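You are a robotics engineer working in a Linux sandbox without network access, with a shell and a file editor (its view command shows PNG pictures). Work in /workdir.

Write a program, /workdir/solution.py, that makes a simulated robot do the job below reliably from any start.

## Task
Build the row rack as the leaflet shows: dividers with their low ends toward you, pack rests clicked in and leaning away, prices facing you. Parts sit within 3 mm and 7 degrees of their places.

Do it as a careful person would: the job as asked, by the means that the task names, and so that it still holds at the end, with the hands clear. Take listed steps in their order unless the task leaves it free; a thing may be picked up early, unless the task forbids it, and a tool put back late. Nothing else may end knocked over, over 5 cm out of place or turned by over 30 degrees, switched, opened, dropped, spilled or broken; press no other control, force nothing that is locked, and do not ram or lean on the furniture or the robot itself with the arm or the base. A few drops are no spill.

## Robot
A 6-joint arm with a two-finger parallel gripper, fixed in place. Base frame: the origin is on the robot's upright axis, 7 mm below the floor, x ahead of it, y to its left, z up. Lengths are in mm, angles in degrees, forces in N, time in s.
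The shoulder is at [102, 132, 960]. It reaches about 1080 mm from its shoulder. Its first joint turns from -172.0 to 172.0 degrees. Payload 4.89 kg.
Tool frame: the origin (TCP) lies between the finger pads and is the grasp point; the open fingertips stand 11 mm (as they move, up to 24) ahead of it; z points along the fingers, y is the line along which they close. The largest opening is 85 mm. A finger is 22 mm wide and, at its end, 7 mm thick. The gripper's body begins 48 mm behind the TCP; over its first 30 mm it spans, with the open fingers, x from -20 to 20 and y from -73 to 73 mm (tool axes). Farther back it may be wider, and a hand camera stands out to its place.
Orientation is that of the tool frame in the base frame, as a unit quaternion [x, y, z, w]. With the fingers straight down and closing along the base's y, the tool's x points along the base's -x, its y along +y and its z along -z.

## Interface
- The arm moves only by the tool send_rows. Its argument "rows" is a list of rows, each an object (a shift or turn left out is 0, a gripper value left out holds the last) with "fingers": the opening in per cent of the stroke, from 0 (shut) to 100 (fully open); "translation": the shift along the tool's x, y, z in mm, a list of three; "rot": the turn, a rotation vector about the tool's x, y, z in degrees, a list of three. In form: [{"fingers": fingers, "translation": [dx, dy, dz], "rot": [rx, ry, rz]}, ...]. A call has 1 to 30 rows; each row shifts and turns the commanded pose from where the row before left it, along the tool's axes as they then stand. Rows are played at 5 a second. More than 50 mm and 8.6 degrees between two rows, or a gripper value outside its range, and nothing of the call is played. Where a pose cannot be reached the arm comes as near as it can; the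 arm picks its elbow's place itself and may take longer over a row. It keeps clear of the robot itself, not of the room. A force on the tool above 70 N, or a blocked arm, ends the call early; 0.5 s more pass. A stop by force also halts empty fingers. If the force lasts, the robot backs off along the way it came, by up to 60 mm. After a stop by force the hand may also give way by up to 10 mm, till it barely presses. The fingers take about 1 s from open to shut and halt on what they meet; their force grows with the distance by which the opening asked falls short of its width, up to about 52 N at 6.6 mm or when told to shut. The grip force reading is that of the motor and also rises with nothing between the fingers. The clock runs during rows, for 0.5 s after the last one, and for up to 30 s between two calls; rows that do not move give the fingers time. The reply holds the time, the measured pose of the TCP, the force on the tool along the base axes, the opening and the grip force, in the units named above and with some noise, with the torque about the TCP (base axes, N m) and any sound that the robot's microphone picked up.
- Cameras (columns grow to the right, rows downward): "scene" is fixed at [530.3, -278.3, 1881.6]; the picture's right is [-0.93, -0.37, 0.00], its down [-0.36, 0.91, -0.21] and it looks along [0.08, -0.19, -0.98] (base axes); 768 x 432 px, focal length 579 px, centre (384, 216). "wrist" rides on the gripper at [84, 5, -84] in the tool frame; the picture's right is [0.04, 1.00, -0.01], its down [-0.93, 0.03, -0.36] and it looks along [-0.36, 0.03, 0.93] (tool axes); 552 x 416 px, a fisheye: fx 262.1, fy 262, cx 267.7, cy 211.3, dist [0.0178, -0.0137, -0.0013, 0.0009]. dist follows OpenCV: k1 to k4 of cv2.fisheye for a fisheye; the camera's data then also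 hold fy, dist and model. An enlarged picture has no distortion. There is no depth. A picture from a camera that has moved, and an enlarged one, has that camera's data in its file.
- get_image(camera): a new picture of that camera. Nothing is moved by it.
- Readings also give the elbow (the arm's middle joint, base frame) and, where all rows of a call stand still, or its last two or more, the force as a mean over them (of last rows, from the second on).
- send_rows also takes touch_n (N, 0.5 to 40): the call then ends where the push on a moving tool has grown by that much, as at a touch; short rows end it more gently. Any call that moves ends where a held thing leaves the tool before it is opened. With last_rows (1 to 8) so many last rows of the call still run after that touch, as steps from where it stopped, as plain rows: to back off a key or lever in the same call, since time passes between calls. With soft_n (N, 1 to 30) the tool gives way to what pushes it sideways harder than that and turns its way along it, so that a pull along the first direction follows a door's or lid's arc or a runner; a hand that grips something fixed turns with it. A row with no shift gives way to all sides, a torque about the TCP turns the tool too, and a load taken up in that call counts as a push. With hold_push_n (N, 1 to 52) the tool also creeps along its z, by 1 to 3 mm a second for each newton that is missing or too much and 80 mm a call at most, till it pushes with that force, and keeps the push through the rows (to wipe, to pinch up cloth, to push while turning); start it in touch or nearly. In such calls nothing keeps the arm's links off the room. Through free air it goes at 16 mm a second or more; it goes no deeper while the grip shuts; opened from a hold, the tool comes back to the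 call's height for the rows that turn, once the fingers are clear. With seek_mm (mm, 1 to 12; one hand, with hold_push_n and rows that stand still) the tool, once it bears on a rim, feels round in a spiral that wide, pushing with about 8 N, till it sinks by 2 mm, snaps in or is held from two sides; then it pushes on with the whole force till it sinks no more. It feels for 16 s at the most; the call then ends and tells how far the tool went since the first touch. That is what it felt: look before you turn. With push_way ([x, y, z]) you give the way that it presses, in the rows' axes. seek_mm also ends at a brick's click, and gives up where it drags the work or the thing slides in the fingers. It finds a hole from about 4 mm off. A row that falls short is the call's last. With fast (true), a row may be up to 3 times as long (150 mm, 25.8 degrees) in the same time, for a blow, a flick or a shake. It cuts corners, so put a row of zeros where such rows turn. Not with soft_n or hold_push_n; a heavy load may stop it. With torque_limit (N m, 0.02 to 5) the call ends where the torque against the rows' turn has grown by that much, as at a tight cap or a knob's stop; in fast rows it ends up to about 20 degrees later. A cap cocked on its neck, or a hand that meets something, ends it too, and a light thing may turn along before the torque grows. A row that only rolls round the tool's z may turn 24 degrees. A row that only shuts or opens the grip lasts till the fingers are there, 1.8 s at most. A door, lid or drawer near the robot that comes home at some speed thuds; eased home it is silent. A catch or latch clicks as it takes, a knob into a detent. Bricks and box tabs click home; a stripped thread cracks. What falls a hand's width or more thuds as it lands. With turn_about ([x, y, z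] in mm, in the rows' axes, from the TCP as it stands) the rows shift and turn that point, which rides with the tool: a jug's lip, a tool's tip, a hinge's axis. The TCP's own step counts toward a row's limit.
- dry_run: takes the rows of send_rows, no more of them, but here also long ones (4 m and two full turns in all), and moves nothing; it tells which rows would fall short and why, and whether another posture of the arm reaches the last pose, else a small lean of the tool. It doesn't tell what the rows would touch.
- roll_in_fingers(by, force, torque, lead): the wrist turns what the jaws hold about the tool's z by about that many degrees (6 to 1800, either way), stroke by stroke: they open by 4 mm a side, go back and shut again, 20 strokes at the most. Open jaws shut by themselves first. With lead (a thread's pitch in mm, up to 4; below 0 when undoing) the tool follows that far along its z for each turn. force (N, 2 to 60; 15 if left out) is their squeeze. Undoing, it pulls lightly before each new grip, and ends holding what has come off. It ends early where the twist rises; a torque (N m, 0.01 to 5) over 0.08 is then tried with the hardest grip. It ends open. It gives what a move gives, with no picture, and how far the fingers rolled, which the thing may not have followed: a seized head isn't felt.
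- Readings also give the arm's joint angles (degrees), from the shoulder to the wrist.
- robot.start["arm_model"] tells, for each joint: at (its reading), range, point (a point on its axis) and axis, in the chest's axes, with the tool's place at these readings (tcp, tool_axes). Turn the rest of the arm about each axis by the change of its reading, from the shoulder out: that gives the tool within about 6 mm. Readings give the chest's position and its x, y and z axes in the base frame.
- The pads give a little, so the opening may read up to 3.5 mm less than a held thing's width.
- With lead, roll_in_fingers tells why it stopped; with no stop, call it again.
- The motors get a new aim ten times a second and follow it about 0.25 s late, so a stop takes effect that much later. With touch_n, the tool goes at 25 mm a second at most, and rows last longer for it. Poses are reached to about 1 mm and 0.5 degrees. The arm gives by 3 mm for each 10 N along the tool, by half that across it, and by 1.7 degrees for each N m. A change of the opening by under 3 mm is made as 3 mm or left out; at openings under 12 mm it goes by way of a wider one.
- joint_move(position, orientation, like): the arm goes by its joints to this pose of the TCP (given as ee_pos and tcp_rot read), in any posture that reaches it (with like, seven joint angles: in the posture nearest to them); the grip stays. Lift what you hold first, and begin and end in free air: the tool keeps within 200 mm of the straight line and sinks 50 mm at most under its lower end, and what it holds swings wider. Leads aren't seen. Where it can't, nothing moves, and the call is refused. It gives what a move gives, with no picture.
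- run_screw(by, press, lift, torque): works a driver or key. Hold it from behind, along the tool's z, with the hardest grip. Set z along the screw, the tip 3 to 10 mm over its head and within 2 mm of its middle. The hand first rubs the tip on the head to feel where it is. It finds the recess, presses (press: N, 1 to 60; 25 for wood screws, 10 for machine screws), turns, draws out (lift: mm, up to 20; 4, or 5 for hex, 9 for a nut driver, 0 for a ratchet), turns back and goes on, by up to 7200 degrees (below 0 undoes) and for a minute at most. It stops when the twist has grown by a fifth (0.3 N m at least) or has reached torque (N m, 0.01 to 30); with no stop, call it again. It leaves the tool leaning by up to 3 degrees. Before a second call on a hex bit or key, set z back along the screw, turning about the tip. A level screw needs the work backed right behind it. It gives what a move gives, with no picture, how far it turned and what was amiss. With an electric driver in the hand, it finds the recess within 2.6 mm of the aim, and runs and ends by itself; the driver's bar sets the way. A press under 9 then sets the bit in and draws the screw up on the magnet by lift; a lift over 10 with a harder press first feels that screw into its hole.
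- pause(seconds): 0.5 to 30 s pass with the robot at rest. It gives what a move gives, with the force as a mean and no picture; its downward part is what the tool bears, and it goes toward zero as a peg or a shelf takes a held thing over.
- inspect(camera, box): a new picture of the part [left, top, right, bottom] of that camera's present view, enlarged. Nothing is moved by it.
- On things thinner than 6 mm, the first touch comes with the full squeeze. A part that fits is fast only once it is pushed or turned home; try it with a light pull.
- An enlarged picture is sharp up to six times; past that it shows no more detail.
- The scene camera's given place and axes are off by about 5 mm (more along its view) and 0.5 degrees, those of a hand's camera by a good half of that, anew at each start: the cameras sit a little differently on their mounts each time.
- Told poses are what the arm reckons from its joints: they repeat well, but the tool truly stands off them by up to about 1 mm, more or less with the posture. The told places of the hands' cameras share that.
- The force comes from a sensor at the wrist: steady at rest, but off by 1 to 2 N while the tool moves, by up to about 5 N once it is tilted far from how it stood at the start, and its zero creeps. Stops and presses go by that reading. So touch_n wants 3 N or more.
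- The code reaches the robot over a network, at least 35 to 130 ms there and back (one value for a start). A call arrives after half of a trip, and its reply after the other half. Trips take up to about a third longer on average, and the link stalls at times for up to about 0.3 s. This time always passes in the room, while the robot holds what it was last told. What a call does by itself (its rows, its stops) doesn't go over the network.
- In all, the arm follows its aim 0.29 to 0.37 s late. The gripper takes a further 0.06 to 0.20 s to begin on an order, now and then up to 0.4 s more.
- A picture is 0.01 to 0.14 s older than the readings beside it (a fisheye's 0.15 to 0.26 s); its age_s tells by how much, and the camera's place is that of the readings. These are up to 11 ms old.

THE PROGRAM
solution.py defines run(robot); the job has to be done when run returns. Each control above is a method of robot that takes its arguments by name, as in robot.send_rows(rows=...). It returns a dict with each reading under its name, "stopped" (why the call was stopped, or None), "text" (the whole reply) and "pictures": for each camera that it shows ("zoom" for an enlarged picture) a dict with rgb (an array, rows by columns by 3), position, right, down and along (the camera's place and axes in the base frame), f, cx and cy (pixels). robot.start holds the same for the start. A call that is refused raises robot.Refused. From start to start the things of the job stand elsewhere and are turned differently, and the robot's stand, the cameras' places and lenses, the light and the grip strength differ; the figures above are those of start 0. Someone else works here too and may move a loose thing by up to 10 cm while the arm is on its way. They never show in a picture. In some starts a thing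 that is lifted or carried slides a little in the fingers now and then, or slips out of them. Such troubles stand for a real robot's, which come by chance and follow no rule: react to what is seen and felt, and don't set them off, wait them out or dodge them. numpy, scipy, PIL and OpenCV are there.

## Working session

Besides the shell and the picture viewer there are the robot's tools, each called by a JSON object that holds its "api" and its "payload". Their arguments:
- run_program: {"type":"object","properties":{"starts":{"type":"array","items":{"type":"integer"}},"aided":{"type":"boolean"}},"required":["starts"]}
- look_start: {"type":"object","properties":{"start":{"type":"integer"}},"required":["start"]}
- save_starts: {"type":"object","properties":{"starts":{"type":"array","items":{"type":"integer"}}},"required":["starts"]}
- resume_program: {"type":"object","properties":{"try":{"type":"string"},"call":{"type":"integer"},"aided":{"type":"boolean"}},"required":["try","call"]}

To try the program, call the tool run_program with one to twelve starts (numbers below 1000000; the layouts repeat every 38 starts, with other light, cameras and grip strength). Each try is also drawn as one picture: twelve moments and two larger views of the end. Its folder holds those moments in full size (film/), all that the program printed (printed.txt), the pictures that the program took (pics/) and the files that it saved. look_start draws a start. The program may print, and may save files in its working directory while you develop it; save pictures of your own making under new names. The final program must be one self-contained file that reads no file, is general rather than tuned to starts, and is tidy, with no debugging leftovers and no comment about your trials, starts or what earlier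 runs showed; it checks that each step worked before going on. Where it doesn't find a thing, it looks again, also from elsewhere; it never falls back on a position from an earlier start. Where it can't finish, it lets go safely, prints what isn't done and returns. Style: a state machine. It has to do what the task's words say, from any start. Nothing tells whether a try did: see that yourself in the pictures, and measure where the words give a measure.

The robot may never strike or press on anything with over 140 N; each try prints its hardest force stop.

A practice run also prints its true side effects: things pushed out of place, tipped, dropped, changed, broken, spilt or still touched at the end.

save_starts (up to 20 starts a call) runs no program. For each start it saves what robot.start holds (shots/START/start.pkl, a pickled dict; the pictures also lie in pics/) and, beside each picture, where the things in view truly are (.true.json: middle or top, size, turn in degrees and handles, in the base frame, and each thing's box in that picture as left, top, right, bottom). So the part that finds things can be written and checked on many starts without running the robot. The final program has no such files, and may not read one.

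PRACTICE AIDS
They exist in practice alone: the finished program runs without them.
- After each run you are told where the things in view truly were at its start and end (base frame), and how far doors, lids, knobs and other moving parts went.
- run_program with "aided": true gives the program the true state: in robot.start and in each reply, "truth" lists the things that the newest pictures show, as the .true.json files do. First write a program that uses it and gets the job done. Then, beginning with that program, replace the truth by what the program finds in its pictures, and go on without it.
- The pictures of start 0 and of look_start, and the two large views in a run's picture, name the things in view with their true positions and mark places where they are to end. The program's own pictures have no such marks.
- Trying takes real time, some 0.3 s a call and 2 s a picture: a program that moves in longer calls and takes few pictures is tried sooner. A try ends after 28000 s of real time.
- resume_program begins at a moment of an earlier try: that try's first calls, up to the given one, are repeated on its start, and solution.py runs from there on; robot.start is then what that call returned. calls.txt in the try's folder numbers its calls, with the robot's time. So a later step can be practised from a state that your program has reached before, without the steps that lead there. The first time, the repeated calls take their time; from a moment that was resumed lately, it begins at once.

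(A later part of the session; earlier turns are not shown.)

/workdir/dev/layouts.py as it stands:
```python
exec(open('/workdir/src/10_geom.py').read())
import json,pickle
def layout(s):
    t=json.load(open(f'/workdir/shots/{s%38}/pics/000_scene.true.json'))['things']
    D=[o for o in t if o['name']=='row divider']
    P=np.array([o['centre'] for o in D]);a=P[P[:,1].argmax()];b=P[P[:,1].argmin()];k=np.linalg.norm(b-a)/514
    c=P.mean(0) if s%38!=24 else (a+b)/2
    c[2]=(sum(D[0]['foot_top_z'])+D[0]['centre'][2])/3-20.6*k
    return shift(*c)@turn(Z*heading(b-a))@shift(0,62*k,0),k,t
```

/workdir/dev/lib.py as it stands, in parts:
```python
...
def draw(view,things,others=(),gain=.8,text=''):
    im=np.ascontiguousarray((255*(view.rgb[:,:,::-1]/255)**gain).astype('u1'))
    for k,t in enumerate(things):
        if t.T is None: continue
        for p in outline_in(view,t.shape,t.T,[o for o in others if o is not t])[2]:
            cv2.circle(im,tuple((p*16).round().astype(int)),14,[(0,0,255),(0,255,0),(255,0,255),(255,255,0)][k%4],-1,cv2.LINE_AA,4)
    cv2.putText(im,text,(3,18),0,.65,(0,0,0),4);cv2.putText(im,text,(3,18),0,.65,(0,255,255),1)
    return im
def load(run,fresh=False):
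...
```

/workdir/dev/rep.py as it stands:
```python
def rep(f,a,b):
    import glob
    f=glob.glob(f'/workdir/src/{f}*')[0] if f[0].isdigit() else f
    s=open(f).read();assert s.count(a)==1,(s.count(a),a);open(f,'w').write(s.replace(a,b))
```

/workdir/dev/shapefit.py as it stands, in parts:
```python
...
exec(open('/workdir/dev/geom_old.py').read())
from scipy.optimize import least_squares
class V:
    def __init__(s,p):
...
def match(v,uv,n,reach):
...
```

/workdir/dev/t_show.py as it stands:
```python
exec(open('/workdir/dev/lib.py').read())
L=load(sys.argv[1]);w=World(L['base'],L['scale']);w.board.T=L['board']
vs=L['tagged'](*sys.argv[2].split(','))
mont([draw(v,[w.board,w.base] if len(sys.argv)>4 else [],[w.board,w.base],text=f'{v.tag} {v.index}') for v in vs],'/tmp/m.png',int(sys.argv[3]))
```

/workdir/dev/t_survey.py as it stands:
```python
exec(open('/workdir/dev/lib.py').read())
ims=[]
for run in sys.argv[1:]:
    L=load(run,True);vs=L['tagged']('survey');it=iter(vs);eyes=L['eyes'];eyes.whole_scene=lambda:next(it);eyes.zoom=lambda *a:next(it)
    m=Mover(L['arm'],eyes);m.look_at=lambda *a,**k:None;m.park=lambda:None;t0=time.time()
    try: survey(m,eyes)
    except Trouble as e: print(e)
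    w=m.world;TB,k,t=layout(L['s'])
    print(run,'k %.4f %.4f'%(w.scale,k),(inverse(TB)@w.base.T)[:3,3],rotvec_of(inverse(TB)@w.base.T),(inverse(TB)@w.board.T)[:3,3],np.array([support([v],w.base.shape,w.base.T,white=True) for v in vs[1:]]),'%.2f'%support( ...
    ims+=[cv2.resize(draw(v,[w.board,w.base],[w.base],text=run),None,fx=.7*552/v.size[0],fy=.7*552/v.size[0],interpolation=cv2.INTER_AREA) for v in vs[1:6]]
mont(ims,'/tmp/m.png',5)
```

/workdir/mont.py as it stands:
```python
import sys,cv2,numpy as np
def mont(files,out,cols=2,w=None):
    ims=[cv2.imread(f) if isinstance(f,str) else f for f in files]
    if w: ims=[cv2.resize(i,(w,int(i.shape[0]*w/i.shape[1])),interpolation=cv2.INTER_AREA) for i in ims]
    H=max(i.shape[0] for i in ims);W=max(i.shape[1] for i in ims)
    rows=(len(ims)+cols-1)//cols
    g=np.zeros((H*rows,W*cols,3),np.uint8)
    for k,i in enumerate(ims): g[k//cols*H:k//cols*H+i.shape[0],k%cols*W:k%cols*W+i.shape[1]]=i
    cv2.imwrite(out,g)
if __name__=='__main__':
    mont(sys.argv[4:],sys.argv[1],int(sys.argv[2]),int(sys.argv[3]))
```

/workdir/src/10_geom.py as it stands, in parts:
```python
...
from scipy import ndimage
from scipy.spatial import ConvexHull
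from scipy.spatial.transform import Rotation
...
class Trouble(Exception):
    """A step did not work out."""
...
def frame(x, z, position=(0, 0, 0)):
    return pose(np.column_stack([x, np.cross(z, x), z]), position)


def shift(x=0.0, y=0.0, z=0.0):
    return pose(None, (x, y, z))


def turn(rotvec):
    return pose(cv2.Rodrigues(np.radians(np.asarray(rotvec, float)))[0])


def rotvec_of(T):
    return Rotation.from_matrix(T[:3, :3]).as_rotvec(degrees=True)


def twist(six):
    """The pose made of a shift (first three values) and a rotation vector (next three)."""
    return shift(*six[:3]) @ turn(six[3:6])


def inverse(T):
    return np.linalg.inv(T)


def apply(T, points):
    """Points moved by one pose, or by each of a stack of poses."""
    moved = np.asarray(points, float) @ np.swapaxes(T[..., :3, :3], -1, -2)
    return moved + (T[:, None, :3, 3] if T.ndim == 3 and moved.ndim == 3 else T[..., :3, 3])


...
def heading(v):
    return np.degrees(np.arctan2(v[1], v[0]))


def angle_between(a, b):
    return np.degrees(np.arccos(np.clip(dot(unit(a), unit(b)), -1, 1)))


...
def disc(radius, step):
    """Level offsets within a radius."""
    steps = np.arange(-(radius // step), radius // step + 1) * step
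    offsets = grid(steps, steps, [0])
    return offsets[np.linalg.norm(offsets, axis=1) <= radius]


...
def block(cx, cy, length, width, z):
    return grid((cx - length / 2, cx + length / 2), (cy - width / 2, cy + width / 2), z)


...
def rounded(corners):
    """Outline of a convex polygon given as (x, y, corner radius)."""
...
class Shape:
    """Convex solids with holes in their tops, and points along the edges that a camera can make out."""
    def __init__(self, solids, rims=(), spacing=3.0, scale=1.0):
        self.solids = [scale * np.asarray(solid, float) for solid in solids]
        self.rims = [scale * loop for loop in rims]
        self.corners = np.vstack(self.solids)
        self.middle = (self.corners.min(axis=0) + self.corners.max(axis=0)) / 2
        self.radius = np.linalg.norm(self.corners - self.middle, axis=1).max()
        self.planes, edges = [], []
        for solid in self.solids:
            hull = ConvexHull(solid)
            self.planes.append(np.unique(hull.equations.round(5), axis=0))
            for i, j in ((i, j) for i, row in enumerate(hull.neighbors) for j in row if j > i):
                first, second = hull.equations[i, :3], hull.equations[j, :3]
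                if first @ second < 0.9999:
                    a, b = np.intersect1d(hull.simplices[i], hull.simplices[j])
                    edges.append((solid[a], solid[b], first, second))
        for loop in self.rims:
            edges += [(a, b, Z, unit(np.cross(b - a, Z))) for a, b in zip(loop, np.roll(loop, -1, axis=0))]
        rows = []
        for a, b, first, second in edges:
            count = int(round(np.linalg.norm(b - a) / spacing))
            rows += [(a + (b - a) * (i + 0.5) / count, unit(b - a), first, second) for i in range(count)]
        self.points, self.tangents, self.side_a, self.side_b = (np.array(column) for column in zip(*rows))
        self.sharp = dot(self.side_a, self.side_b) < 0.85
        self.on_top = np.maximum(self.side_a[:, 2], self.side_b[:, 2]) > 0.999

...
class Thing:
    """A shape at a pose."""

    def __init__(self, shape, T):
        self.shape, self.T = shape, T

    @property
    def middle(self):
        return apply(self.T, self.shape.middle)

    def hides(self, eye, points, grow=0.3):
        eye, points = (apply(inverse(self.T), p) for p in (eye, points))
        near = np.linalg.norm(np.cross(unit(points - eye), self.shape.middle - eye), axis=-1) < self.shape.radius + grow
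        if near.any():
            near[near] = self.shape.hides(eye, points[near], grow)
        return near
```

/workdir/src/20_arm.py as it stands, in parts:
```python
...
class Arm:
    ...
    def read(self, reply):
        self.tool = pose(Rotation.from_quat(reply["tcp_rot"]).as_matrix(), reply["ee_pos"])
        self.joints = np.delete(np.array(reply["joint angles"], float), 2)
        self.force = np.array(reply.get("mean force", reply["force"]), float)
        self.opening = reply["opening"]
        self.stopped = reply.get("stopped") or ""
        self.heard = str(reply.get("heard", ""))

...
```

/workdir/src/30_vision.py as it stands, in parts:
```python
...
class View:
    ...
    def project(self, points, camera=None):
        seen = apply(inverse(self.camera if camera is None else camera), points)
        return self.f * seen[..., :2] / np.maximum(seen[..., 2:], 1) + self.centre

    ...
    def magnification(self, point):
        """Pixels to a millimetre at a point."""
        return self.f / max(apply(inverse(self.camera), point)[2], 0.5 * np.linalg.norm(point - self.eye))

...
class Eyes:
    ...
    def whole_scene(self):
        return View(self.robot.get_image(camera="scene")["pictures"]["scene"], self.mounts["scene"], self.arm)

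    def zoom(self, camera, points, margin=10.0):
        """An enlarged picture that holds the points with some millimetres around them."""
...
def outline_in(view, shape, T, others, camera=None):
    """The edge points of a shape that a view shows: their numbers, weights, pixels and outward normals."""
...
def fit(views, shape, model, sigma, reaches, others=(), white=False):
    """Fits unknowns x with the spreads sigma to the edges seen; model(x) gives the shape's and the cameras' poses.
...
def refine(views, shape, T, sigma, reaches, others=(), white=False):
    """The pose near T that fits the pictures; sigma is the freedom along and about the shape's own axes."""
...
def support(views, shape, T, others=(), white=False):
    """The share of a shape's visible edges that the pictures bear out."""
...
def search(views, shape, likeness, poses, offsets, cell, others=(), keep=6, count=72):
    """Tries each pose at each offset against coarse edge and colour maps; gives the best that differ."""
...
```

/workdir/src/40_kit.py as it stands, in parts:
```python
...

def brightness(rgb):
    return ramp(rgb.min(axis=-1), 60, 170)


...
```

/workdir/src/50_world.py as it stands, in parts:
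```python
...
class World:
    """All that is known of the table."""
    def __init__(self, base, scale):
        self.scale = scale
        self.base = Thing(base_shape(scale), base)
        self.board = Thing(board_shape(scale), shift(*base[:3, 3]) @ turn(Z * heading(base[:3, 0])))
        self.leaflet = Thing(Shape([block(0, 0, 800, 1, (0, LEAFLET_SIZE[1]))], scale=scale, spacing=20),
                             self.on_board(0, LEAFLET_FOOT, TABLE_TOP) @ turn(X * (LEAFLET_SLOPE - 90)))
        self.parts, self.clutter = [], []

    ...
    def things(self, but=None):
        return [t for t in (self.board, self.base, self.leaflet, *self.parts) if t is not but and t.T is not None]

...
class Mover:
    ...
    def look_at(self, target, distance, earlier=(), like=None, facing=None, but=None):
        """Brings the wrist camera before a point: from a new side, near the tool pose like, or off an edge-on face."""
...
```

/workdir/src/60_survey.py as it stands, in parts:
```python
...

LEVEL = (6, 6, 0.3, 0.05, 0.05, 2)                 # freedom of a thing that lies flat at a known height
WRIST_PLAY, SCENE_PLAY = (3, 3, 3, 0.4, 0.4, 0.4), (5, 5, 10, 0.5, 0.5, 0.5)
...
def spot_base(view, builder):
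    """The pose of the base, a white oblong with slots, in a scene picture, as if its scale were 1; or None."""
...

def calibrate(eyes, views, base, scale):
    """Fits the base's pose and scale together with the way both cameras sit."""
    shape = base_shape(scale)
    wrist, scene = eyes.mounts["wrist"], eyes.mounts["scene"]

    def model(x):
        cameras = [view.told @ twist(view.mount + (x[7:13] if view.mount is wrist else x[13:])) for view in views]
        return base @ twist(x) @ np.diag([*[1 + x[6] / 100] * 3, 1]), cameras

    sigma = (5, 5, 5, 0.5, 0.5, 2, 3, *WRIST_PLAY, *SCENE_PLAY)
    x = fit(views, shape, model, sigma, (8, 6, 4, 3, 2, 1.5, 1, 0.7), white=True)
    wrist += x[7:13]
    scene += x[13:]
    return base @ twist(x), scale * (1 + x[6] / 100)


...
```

View /tmp/m.png

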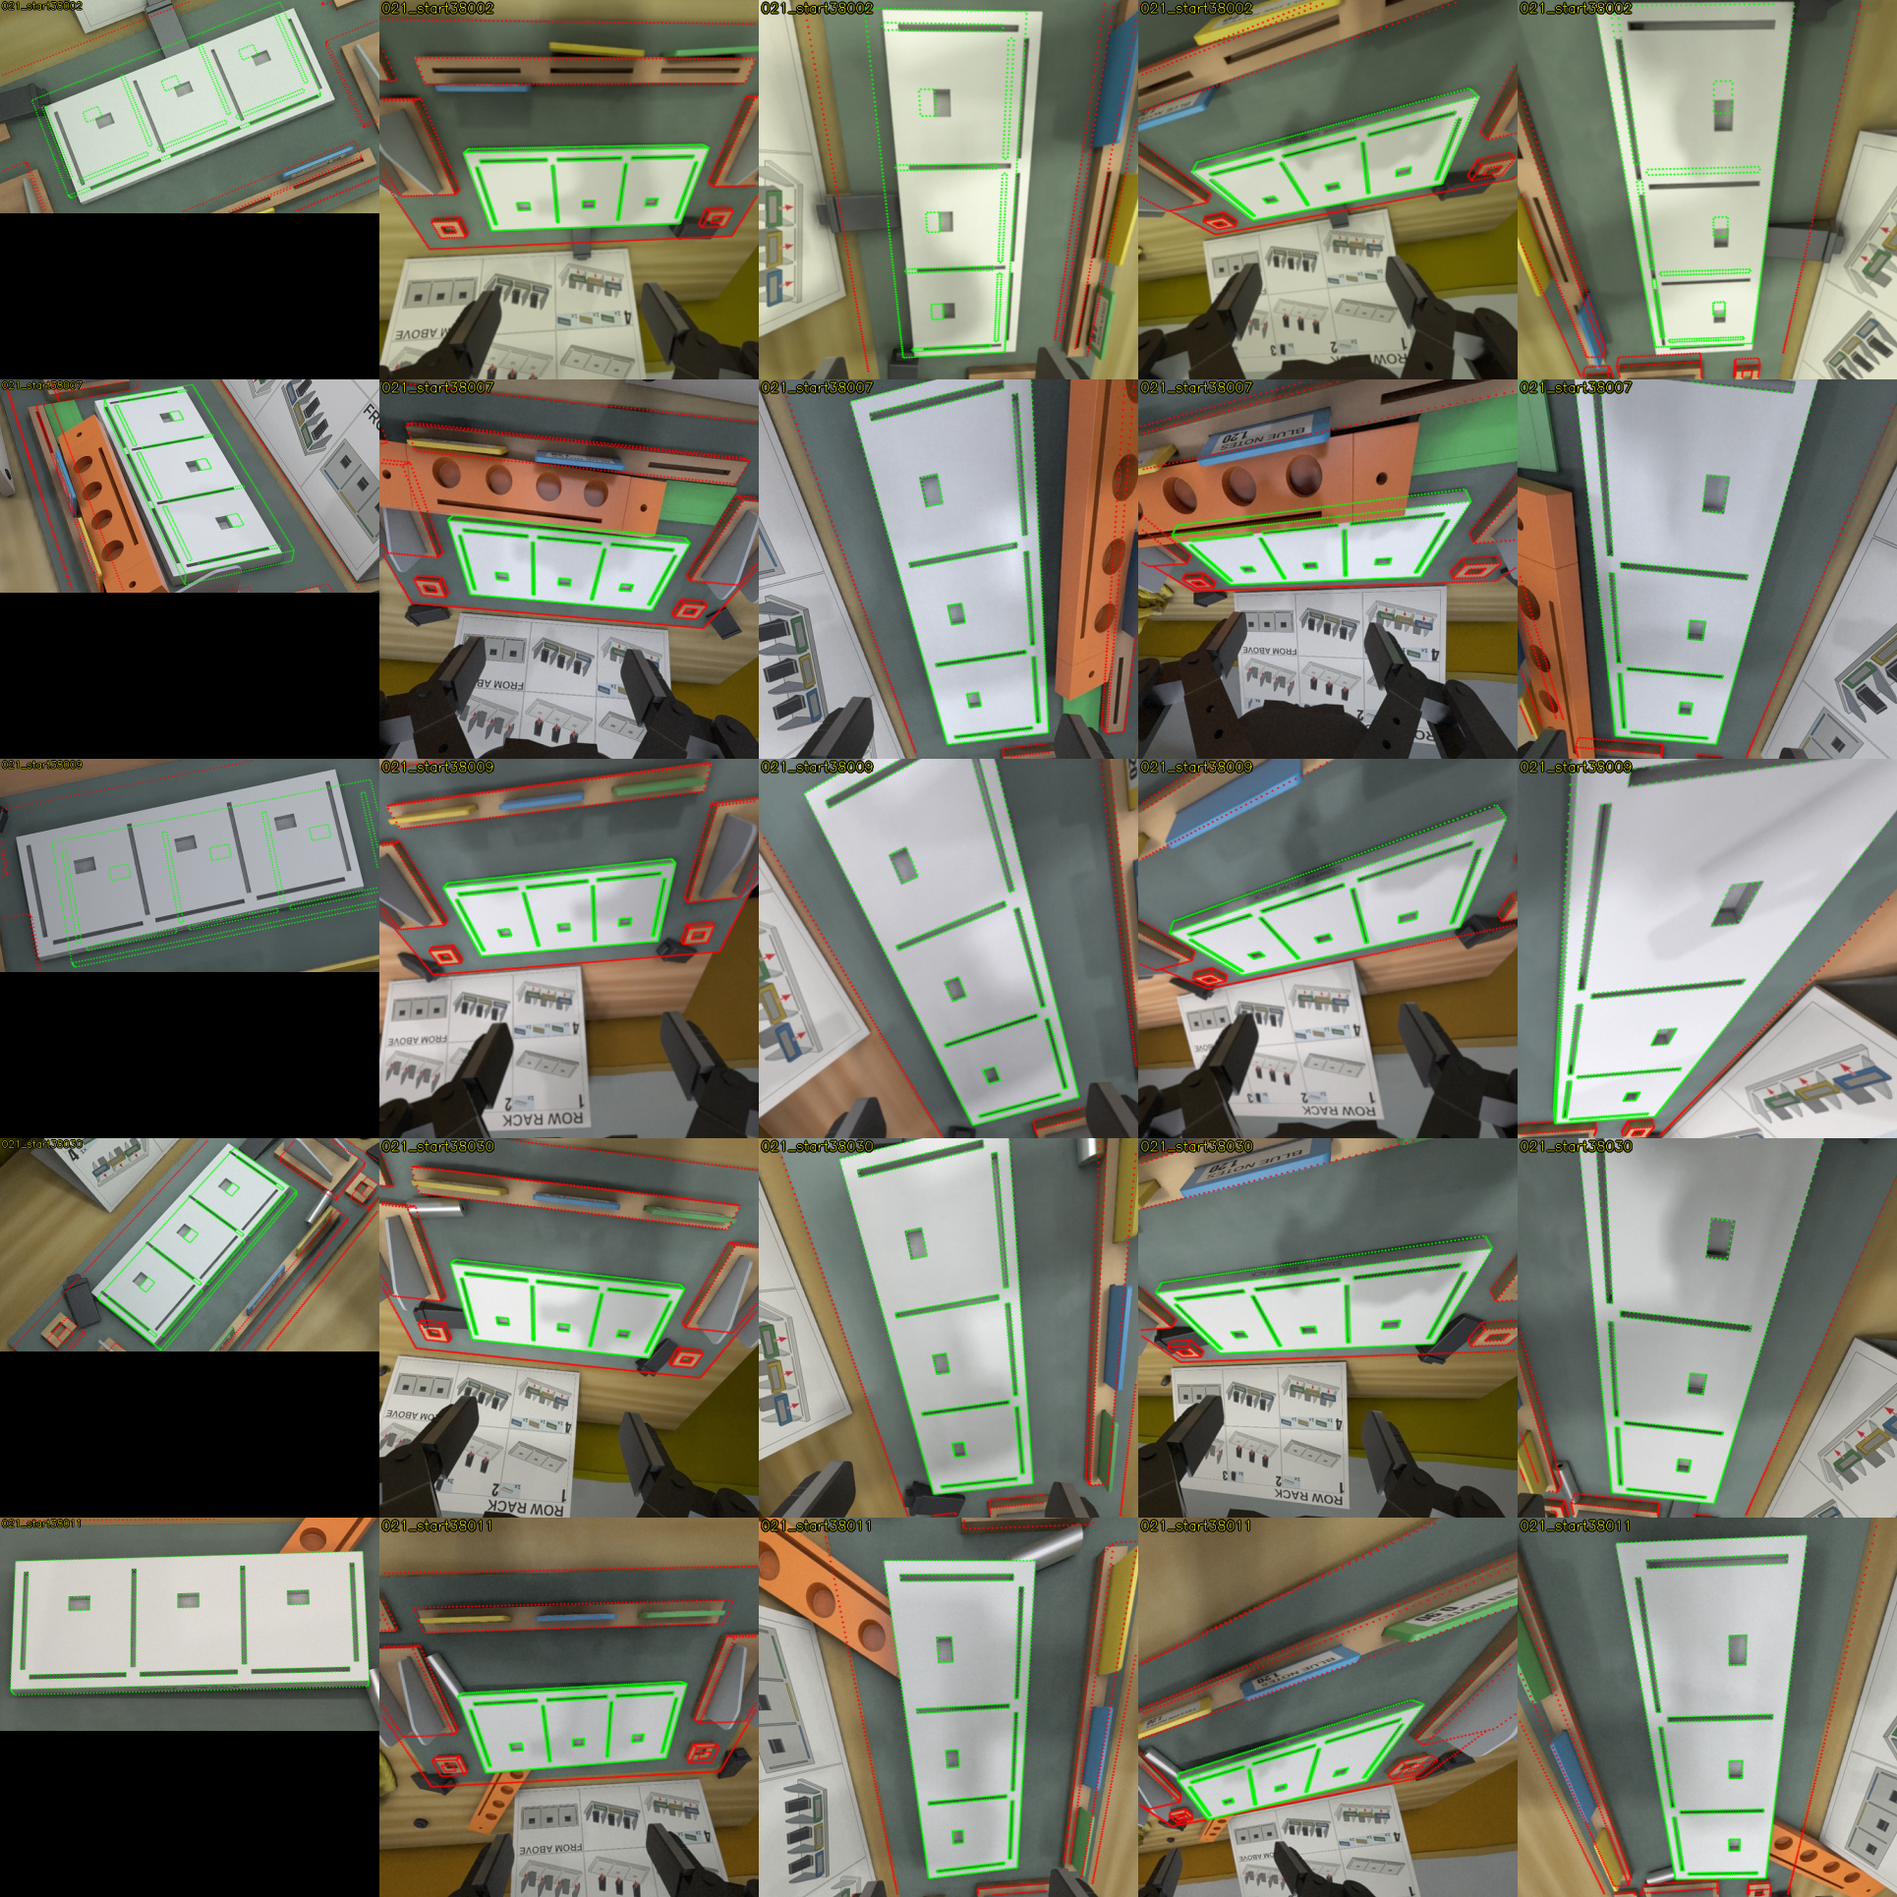

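```bash
cd /workdir && python - <<'E'
s=open('src/60_survey.py').read()
s=s[:s.index('def calibrate(')]+'''def sight_base(view, shape, near, radius):
    """The base's edge points (at scale 1) and their pixels, from a fit to this view alone; None without a match."""
    guesses = [shift(*farther * (near[:3, 3] - view.eye)) @ near @ turn(Z * yaw)
               for farther in np.linspace(-1, 1, 21) * radius / 350 for yaw in (-1.5, 0, 1.5)]
    fits = [refine([view], shape, T, (9, 9, 9, 2, 2, 2), (6, 4, 3, 2, 1.5, 1, 0.7), white=True)
            for _, T in search([view], shape, brightness, guesses, disc(radius, 2.5), 2.5, keep=3, count=180)]
    scores = [support([view], shape, T, white=True) for T in fits]
    if max(scores) < 0.55:
        return None
    chosen, _, uv, _ = outline_in(view, shape, fits[np.argmax(scores)], ())
    return view, shape.points[chosen] / shape.scale, uv


def calibrate(eyes, sightings, base):
    """Fits the base's pose and scale together with the way both cameras sit."""
    wrist, scene = eyes.mounts["wrist"], eyes.mounts["scene"]
    base, sigma = levelled(base), np.array((50, 50, 50, 2, 2, 5, 0.04, *WRIST_PLAY, *SCENE_PLAY))

    def misses(x):
        rows = [x / sigma]
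        for view, points, uv in sightings:
            camera = view.told @ twist(x[7:13] if view.mount is wrist else x[13:])
            miss = view.project(apply(base @ twist(x), points * (1 + x[6])), camera) - uv
            rows.append(0.4 * miss.ravel() / view.magnification(base[:3, 3]))
        return np.concatenate(rows)

    best = least_squares(misses, np.zeros(len(sigma)), x_scale=sigma).x
    wrist[:], scene[:] = best[7:13], best[13:]
    return base @ twist(best), 1 + best[6]


def place_board(world, views):
    """Finds the board round about the base, which need not lie square or flat on it."""
    board = world.board
    guesses = [board.T @ shift(z=z) @ turn(Z * yaw) for z in (0, -4, -8, -12, -16) for yaw in range(-6, 7)]
    fits = [refine(views, board.shape, T, LEVEL, (4, 3, 2, 1.5, 1), [world.base])
            for _, T in search(views, board.shape, anything, guesses, disc(24, 3), 3, [world.base], 2, 180)]
    board.T = max(fits, key=lambda T: support(views, board.shape, T, [world.base]))


def survey(mover, eyes):
    """Finds the base and the board, and calibrates the cameras on the base."""
    base = spot_base(eyes.whole_scene(), mover.kinematics.origin)
    if base is None:
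        raise Trouble("the base is not to be seen")
    world = mover.world = World(base, 1.0)
    sightings = [sight_base(eyes.zoom("scene", world.base.corners), world.base.shape, base, 10)]
    for yaw, lean, distance in ((0, 18, 320), (80, 0, 280), (-10, 36, 260), (-90, 18, 280)):
        like = world.board.T @ turn(Z * yaw) @ frame(-Y, -Z) @ turn(-Y * lean) @ shift(z=85 - distance)
        doubt = 20 if any(sightings[1:]) else 55
        mover.look_at(world.base.middle, distance, like=like)
        view = eyes.zoom("wrist", world.base.corners, doubt)
        sightings.append(sight_base(view, world.base.shape, world.base.T, doubt))
        world = mover.world = World(*calibrate(eyes, [s for s in sightings if s], world.base.T))
    views = [s[0] for s in sightings if s]
    if not sightings[0] or len(views) < 4 or support(views, world.base.shape, world.base.T, white=True) < 0.55:
        raise Trouble("the pictures of the base do not agree")
    place_board(world, views)
    return world, views
'''
s=s.replace('''LEVEL = (6, 6, 0.3, 0.05, 0.05, 2)                 # freedom of a thing that lies flat at a known height''','''LEVEL = (6, 6, 3, 0.05, 0.05, 2)   # freedom of a thing that lies flat''')
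open('src/60_survey.py','w').write(s)
exec(open('dev/rep.py').read())
rep('10','from scipy.spatial import','from scipy.optimize import least_squares\nfrom scipy.spatial import')
rep('10','''        self.solids = [scale''','''        self.scale = scale
        self.solids = [scale''')
rep('10','''def angle_between''','''def levelled(T):
    return shift(*T[:3, 3]) @ turn(Z * heading(T[:3, 0]))


def angle_between''')
rep('10','''    def hides(self, eye, points, grow=0.3):''','''    @property
    def corners(self):
        return apply(self.T, self.shape.corners)

    def hides(self, eye, points, grow=0.3):''')
rep('50','shift(*base[:3, 3]) @ turn(Z * heading(base[:3, 0]))','levelled(base)')
E
python dev/t_survey.py 021_start38002 021_start38007 021_start38009 021_start38030 021_start38011 021_start38018 021_start38019 021_start38021 021_start38023 021_start38035 020_start42 020_start26 020_start13
```

```text
021_start38002 k 0.9706 0.9705 [ 0.45 -0.2  -1.6 ] [-0.1  -0.07 -0.11] [ 0.51 -0.17 -1.81] [0.96 0.97 0.98 0.83 0.98] 0.82 3.3 s
021_start38007 k 1.0168 1.0162 [-1.58 -1.2  -0.71] [-0.08 -0.05  0.06] [-1.07  0.18 -0.78] [0.86 0.9  0.97 0.75 0.98] 0.79 3.3 s
021_start38009 k 1.0322 1.0340 [ 0.15 -0.86 -2.98] [-0.1  -0.19  0.08] [ 0.04 -0.84 -2.94] [0.88 0.97 0.97 0.83 0.83] 0.75 3.3 s
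021_start38030 k 1.0319 1.0359 [-0.3  -0.38 -0.14] [-0.16 -0.11  0.48] [-0.13 -0.26 -0.4 ] [0.95 0.94 0.98 0.83 0.97] 0.82 3.3 s
021_start38011 k 1.0016 1.0044 [ 0.13 -1.88 10.66] [ 4.07 -2.97 -0.08] [ 0.37 -0.77 -0.78] [0.88 0.96 0.97 0.92 0.98] 0.79 3.2 s
021_start38018 k 0.9880 0.9912 [-14.19   6.61   0.21] [-0.12  0.03  0.04] [-0.87 -0.55  0.15] [0.88 0.96 0.98 0.87 0.98] 0.86 3.2 s
021_start38019 k 0.9856 0.9883 [-0.39  0.01 -0.79] [ 0.06  0.01 -0.05] [-0.47  0.06 -0.86] [0.94 0.93 0.98 0.84 0.98] 0.82 3.2 s
021_start38021 k 0.9804 0.9870 [-0.33 -0.78 -2.5 ] [-0.15 -0.13  0.09] [-0.33 -0.84 -2.53] [0.91 0.93 0.98 0.89 0.97] 0.78 3.1 s
021_start38023 k 0.9804 0.9860 [ 0.13 -0.22 -1.27] [-0.07 -0.04 -0.11] [ 0.2  -0.24 -1.41] [0.92 0.97 0.98 0.83 0.98] 0.88 3.3 s
021_start38035 k 0.9745 0.9786 [ 0.2   0.02 -1.3 ] [ 0.03 -0.03 -0.07] [ 0.2   0.06 -1.53] [0.87 0.97 0.98 0.83 0.98] 0.87 3.3 s
020_start42 k 0.9995 1.0003 [ 0.07 -0.07 -0.4 ] [-0.07  0.09 -0.29] [-0.1   0.02 -0.64] [0.81 0.93 0.99 0.83 0.98] 0.83 3.3 s
020_start26 k 0.9979 0.9996 [ 0.36 -0.82 -1.19] [-0.09  0.09 -0.09] [ 0.31 -0.75 -1.5 ] [0.98 0.96 0.98 0.83 0.98] 0.86 3.2 s
020_start13 k 1.0379 1.0456 [-0.86  0.08 -0.75] [-0.04  0.03  0.03] [-0.93  0.05 -1.09] [0.96 0.94 0.98 0.83 0.97] 0.87 3.3 s
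```

```bash
cd /workdir && python dev/t_show.py 021_start38023 tile,over 4 && python -c "
import cv2;i=cv2.imread('/tmp/m.png');cv2.imwrite('/tmp/m.png',cv2.resize(i,None,fx=.62,fy=.62,interpolation=cv2.INTER_AREA))"
```

```text
(no output)
```

View /tmp/m.png

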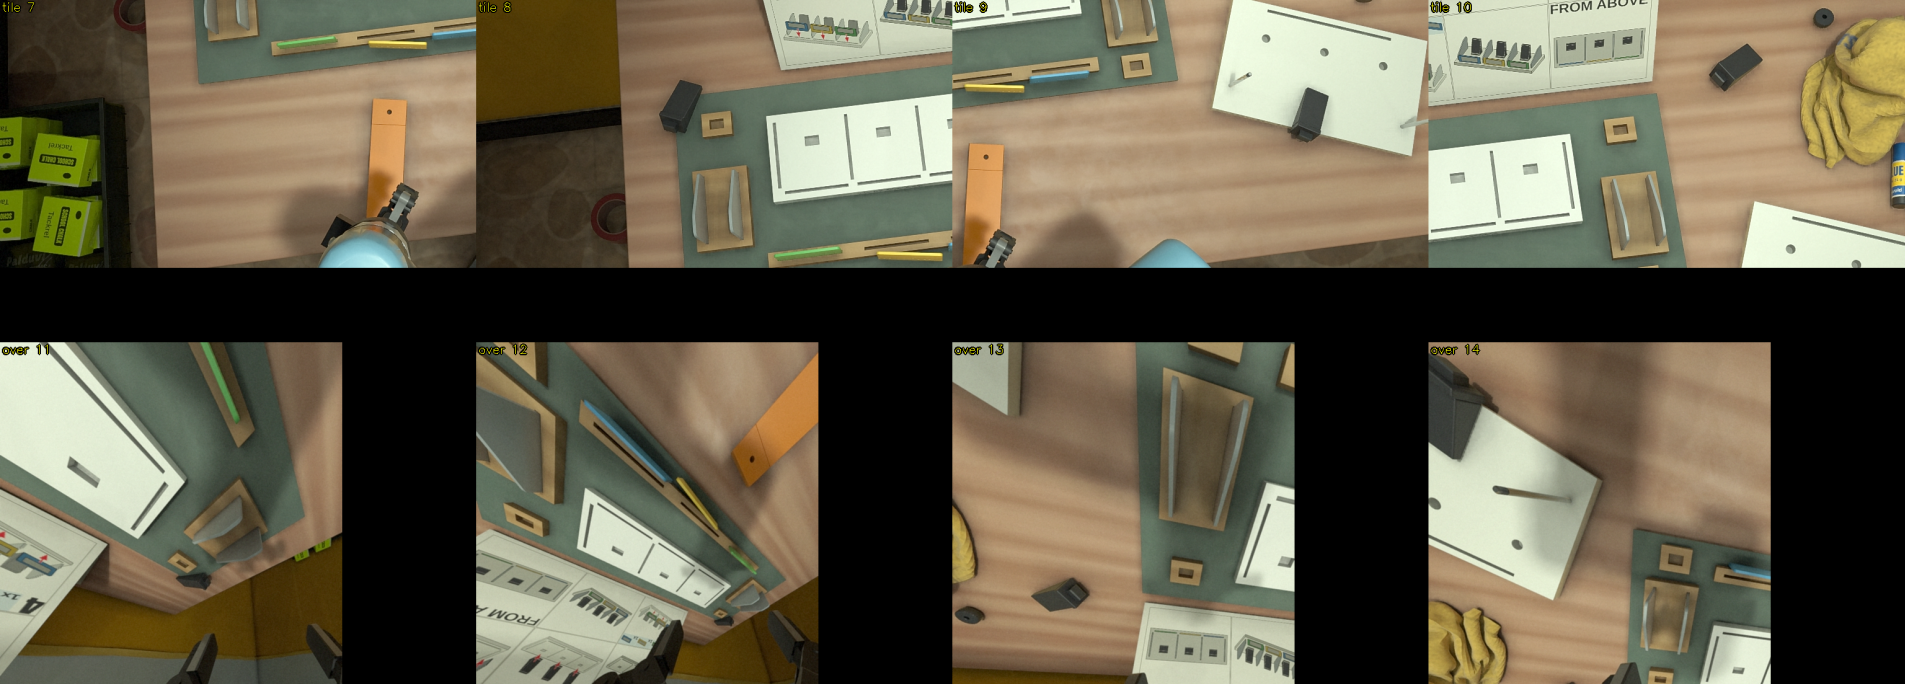

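```bash
cd /workdir
python - <<'E'
exec(open('dev/rep.py').read())
rep('40','''def brightness(rgb):''','''def plate_shape(corners, scale):
    return Shape([[(x, y, z) for x, z in rounded(corners) for y in (-2, 2)]], (), 2.5, scale)


def divider_shape(scale):
    """Its low end is at -x."""
    return plate_shape([(-47.6, 0, 0), (47.6, 0, 0), (47.6, 71, 7.5), (19, 71, 15), (-47.6, 33.8, 3.5)], scale)


def fence_shape(scale):
    """Its price is on the face at -y."""
    return plate_shape([(-44, 0, 0), (44, 0, 0), (44, 44, 5), (-44, 44, 5)], scale)


def rest_shape(scale):
    """A wedge that leans toward +y, on a foot with a tenon under it."""
    wedge = [(x, y, z) for x in (-16.6, 16.6) for y, z in ((-12, 17.2), (10.9, 17.2), (13.9, 77.6), (4.8, 77.6))]
    tenon = np.vstack([block(0, 0, 19, 13.3, (1.5, 10)), block(0, 0, 17, 11.3, [0])])
    return Shape([wedge, block(0, 0, 33.9, 29.9, (10, 17.2)), tenon], (), 2.0, scale)


def brightness(rgb):''')
E
cat > dev/truth.py <<'E'
def true_parts(s,k=None):
    """[(kind name, T)] from the saved truth"""
    TB,k0,t=layout(s);k=k or k0;out=[]
    seen={}
    for f in glob.glob(f'/workdir/shots/{s%38}/pics/*.true.json')+glob.glob(f'/workdir/shots/{38000+s%38}/pics/*.true.json'):
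        for o in json.load(open(f))['things']:
            if 'centre' in o: seen[(o['name'],tuple(np.round(np.array(o['centre'])/6)))]=o
    for o in seen.values():
        T=true_pose(o,k)
        if T is not None and not any(np.linalg.norm(T[:3,3]-U[:3,3])<10 for _,U in out): out.append((o['name'].split()[1],T))
    return out
def true_pose(o,k):
    h={'pack rest':39.2,'row divider':35.5,'price fence':22}.get(o['name'])
    if h: return shift(*o['centre'])@turn(Z*o['yaw'])@turn(X*o['tilt'])@shift(z=-h*k)
E
echo "exec(open('/workdir/dev/truth.py').read())" >> dev/lib.py
cat > dev/t_dims.py <<'E'
exec(open('/workdir/dev/lib.py').read())
SH=dict(rest=rest_shape,divider=divider_shape,fence=fence_shape);ims=[]
for run in ('020_start42','020_start26','020_start13'):
    L=load(run);w=World(L['base'],L['scale']);k=w.scale;w.board.T=L['board']
    vs=[v for v in L['tagged']('board','survey','over') if v.size[0]!=768];place_board(w,vs)
    P=[(n,Thing(SH[n](k),T)) for n,T in true_parts(L['s'])];w.parts=[p for n,p in P]
    for n,p in P:
        c=p.shape.middle;size=np.ptp(p.shape.corners,axis=0);T0=p.T
        use=[v for v in vs if v.magnification(p.middle)>1.2]
        p.T=refine(use,p.shape,p.T,(3,3,3,3,3,3),(4,3,3,2,2,1.5,1),w.things(p))
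        def model(x): return p.T@shift(*c)@twist(x)@np.diag([*(1+x[6:9]/size),1])@shift(*-c),[v.camera for v in use]
        x=fit(use,p.shape,model,[2,2,2,2,2,2,2,2,2 if n=='rest' else .01],(2,1.5,1.5,1,.7),w.things(p))
        print(n,(inverse(w.board.T)@p.T)[:3,3]/k,rotvec_of(inverse(w.board.T)@p.T).round(),'d',(inverse(T0)@p.T)[:3,3],rotvec_of(inverse(T0)@p.T),'size',(size+x[6:])/k,'%.2f'%support(use,p.shape,p.T,w.things(p)))
    if run[-2:]=='42': ims=[draw(v,w.parts,w.things()) for v in L['tagged']('board')[1:10]]
mont(ims,'/tmp/m.png',3)
E
python dev/t_dims.py
```

```text
divider [-255.77  -61.52  -13.59] [  0.  -0. -90.] d [-1.03  0.03  0.01] [ 0.4  -0.15  0.2 ] size [93.77  3.66 71.  ] 0.83
divider [-208.51  -61.68  -13.19] [ -0.  -0. -90.] d [-0.35  0.13  0.47] [ 0.1  -0.28  0.07] size [93.72  3.64 71.  ] 0.82
divider [210.43 -61.69 -13.87] [  1.  -1. -89.] d [-0.26  0.6   0.24] [ 1.07 -0.38  0.64] size [93.92  3.8  71.  ] 0.77
divider [257.35 -62.   -13.71] [ -0.  -0. -90.] d [0.57 0.35 0.46] [ 0.18 -0.24  0.23] size [94.31  3.71 71.  ] 0.80
fence [   0.45 -142.71  -14.36] [  0.  -2. 180.] d [ 0.46 -0.43  0.18] [-1.03 -0.03 -0.16] size [87.13  3.79 44.  ] 0.84
fence [ 118.88 -142.58  -14.49] [  -1.    2. -180.] d [ 1.28 -0.48  0.18] [-1.42 -0.87  0.28] size [87.62  3.78 44.  ] 0.68
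fence [-119.67 -143.1   -14.06] [  -0.    0. -180.] d [2.3  0.1  0.35] [-0.04 -0.04 -0.06] size [86.26  3.78 44.  ] 0.77
rest [-287.16   40.13    5.38] [107. -53. -33.] d [-0.47  0.52 -0.03] [-0.5  -0.31  0.31] size [33.68 29.86 77.21] 0.85
rest [298.61  14.11   2.97] [ 77. -90. -64.] d [-0.04  0.26  0.24] [-1.34 -0.03  0.79] size [33.65 30.25 77.4 ] 0.78
rest [318.96 -95.09  -5.71] [108.   9.   7.] d [-0.12 -0.1   0.63] [-1.44  0.66 -0.34] size [32.74 29.2  77.85] 0.69
divider [-257.66  -61.93  -13.44] [  0.   0. -90.] d [ 0.41 -0.    0.01] [-0.24  0.12  0.32] size [95.43  3.93 71.  ] 0.89
divider [-209.82  -62.11  -13.42] [  0.   0. -90.] d [ 0.83  0.54 -0.02] [-0.11  0.09  0.5 ] size [95.27  3.85 71.  ] 0.93
divider [209.35 -61.97 -14.89] [ -1.   1. -90.] d [ 0.89  0.07 -1.95] [-1.23 -0.31 -0.03] size [95.48  3.83 71.  ] 0.78
divider [257.58 -62.04 -13.19] [  0.  -0. -90.] d [ 0.4   0.41 -0.31] [ 0.35 -0.08  0.54] size [95.15  3.8  71.  ] 0.90
fence [  -0.19 -143.29  -14.18] [ -0.  -0. 180.] d [-0.03  1.15 -0.4 ] [-0.04  0.05  0.15] size [87.1   3.84 44.  ] 0.89
fence [ 125.45 -156.34  -16.99] [ -1.  -1. 179.] d [-0.26  0.16 -0.32] [-0.56  0.32  0.67] size [87.4   3.79 44.  ] 0.81
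fence [-121.58 -129.07  -17.35] [ -0.   0. 178.] d [-0.46  1.15 -0.44] [ 0.24  0.17 -0.08] size [87.27  3.85 44.  ] 0.89
rest [-290.71   92.77    5.17] [  40. -139.  -82.] d [-0.59  0.14 -0.02] [ 2.4  -1.11 -1.43] size [33.66 29.57 77.84] 0.79
rest [283.33  49.15   3.24] [  15. -140. -101.] d [-1.17 -1.32 -0.75] [-1.43  0.15 -0.42] size [34.04 29.69 75.32] 0.77
rest [ 304.31 -242.91   -5.59] [ 14. 141. 102.] d [ 0.16 -1.93 -1.16] [-1.38  0.15  0.85] size [34.3  30.51 77.17] 0.80
divider [-257.78  -62.17  -13.83] [  0.   0. -90.] d [ 0.36 -1.25  1.  ] [-0.    0.19  0.04] size [95.37  3.99 71.  ] 0.91
divider [-210.05  -62.49  -13.61] [ -0.   0. -90.] d [ 0.78 -1.02  1.24] [-0.04  0.03 -0.  ] size [95.29  3.7  71.  ] 0.93
divider [209.96 -62.2  -13.82] [ -0.  -0. -90.] d [ 0.15 -0.98  1.  ] [-0.06 -0.13 -0.04] size [95.27  3.91 71.  ] 0.84
divider [257.8  -62.21 -13.7 ] [ -0.  -0. -90.] d [-0.74 -0.88  1.13] [ 0.12 -0.09 -0.24] size [94.85  3.69 71.  ] 0.93
fence [   0.12 -142.99  -14.41] [ -0.  -0. 180.] d [ 0.59 -0.7   0.18] [-0.13  0.05 -0.2 ] size [87.24  4.05 44.  ] 0.86
fence [ 119.28 -143.39  -14.49] [   0.   -0. -180.] d [1.17 0.14 0.1 ] [ 0.2   0.27 -0.08] size [87.66  3.9  44.  ] 0.84
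fence [-119.31 -143.08  -14.19] [  -0.    0. -180.] d [1.01 0.18 0.42] [-0.28 -0.   -0.09] size [86.99  4.06 44.  ] 0.87
rest [-323.81  101.44   -2.3 ] [ 25. 125.  85.] d [ 3.76  0.33 -1.32] [ -0.26  -4.4  -10.16] size [32.99 29.35 77.5 ] 0.78
rest [274.79  87.55   2.96] [106.  25.  19.] d [-0.73  0.32 -0.61] [-1.25  0.33  0.53] size [33.89 30.13 77.49] 0.79
rest [ 226.46 -220.92   -5.05] [ 61. 104.  89.] d [ 0.3   0.59 -0.14] [-0.82  1.17  5.83] size [34.21 29.59 77.78] 0.90
```

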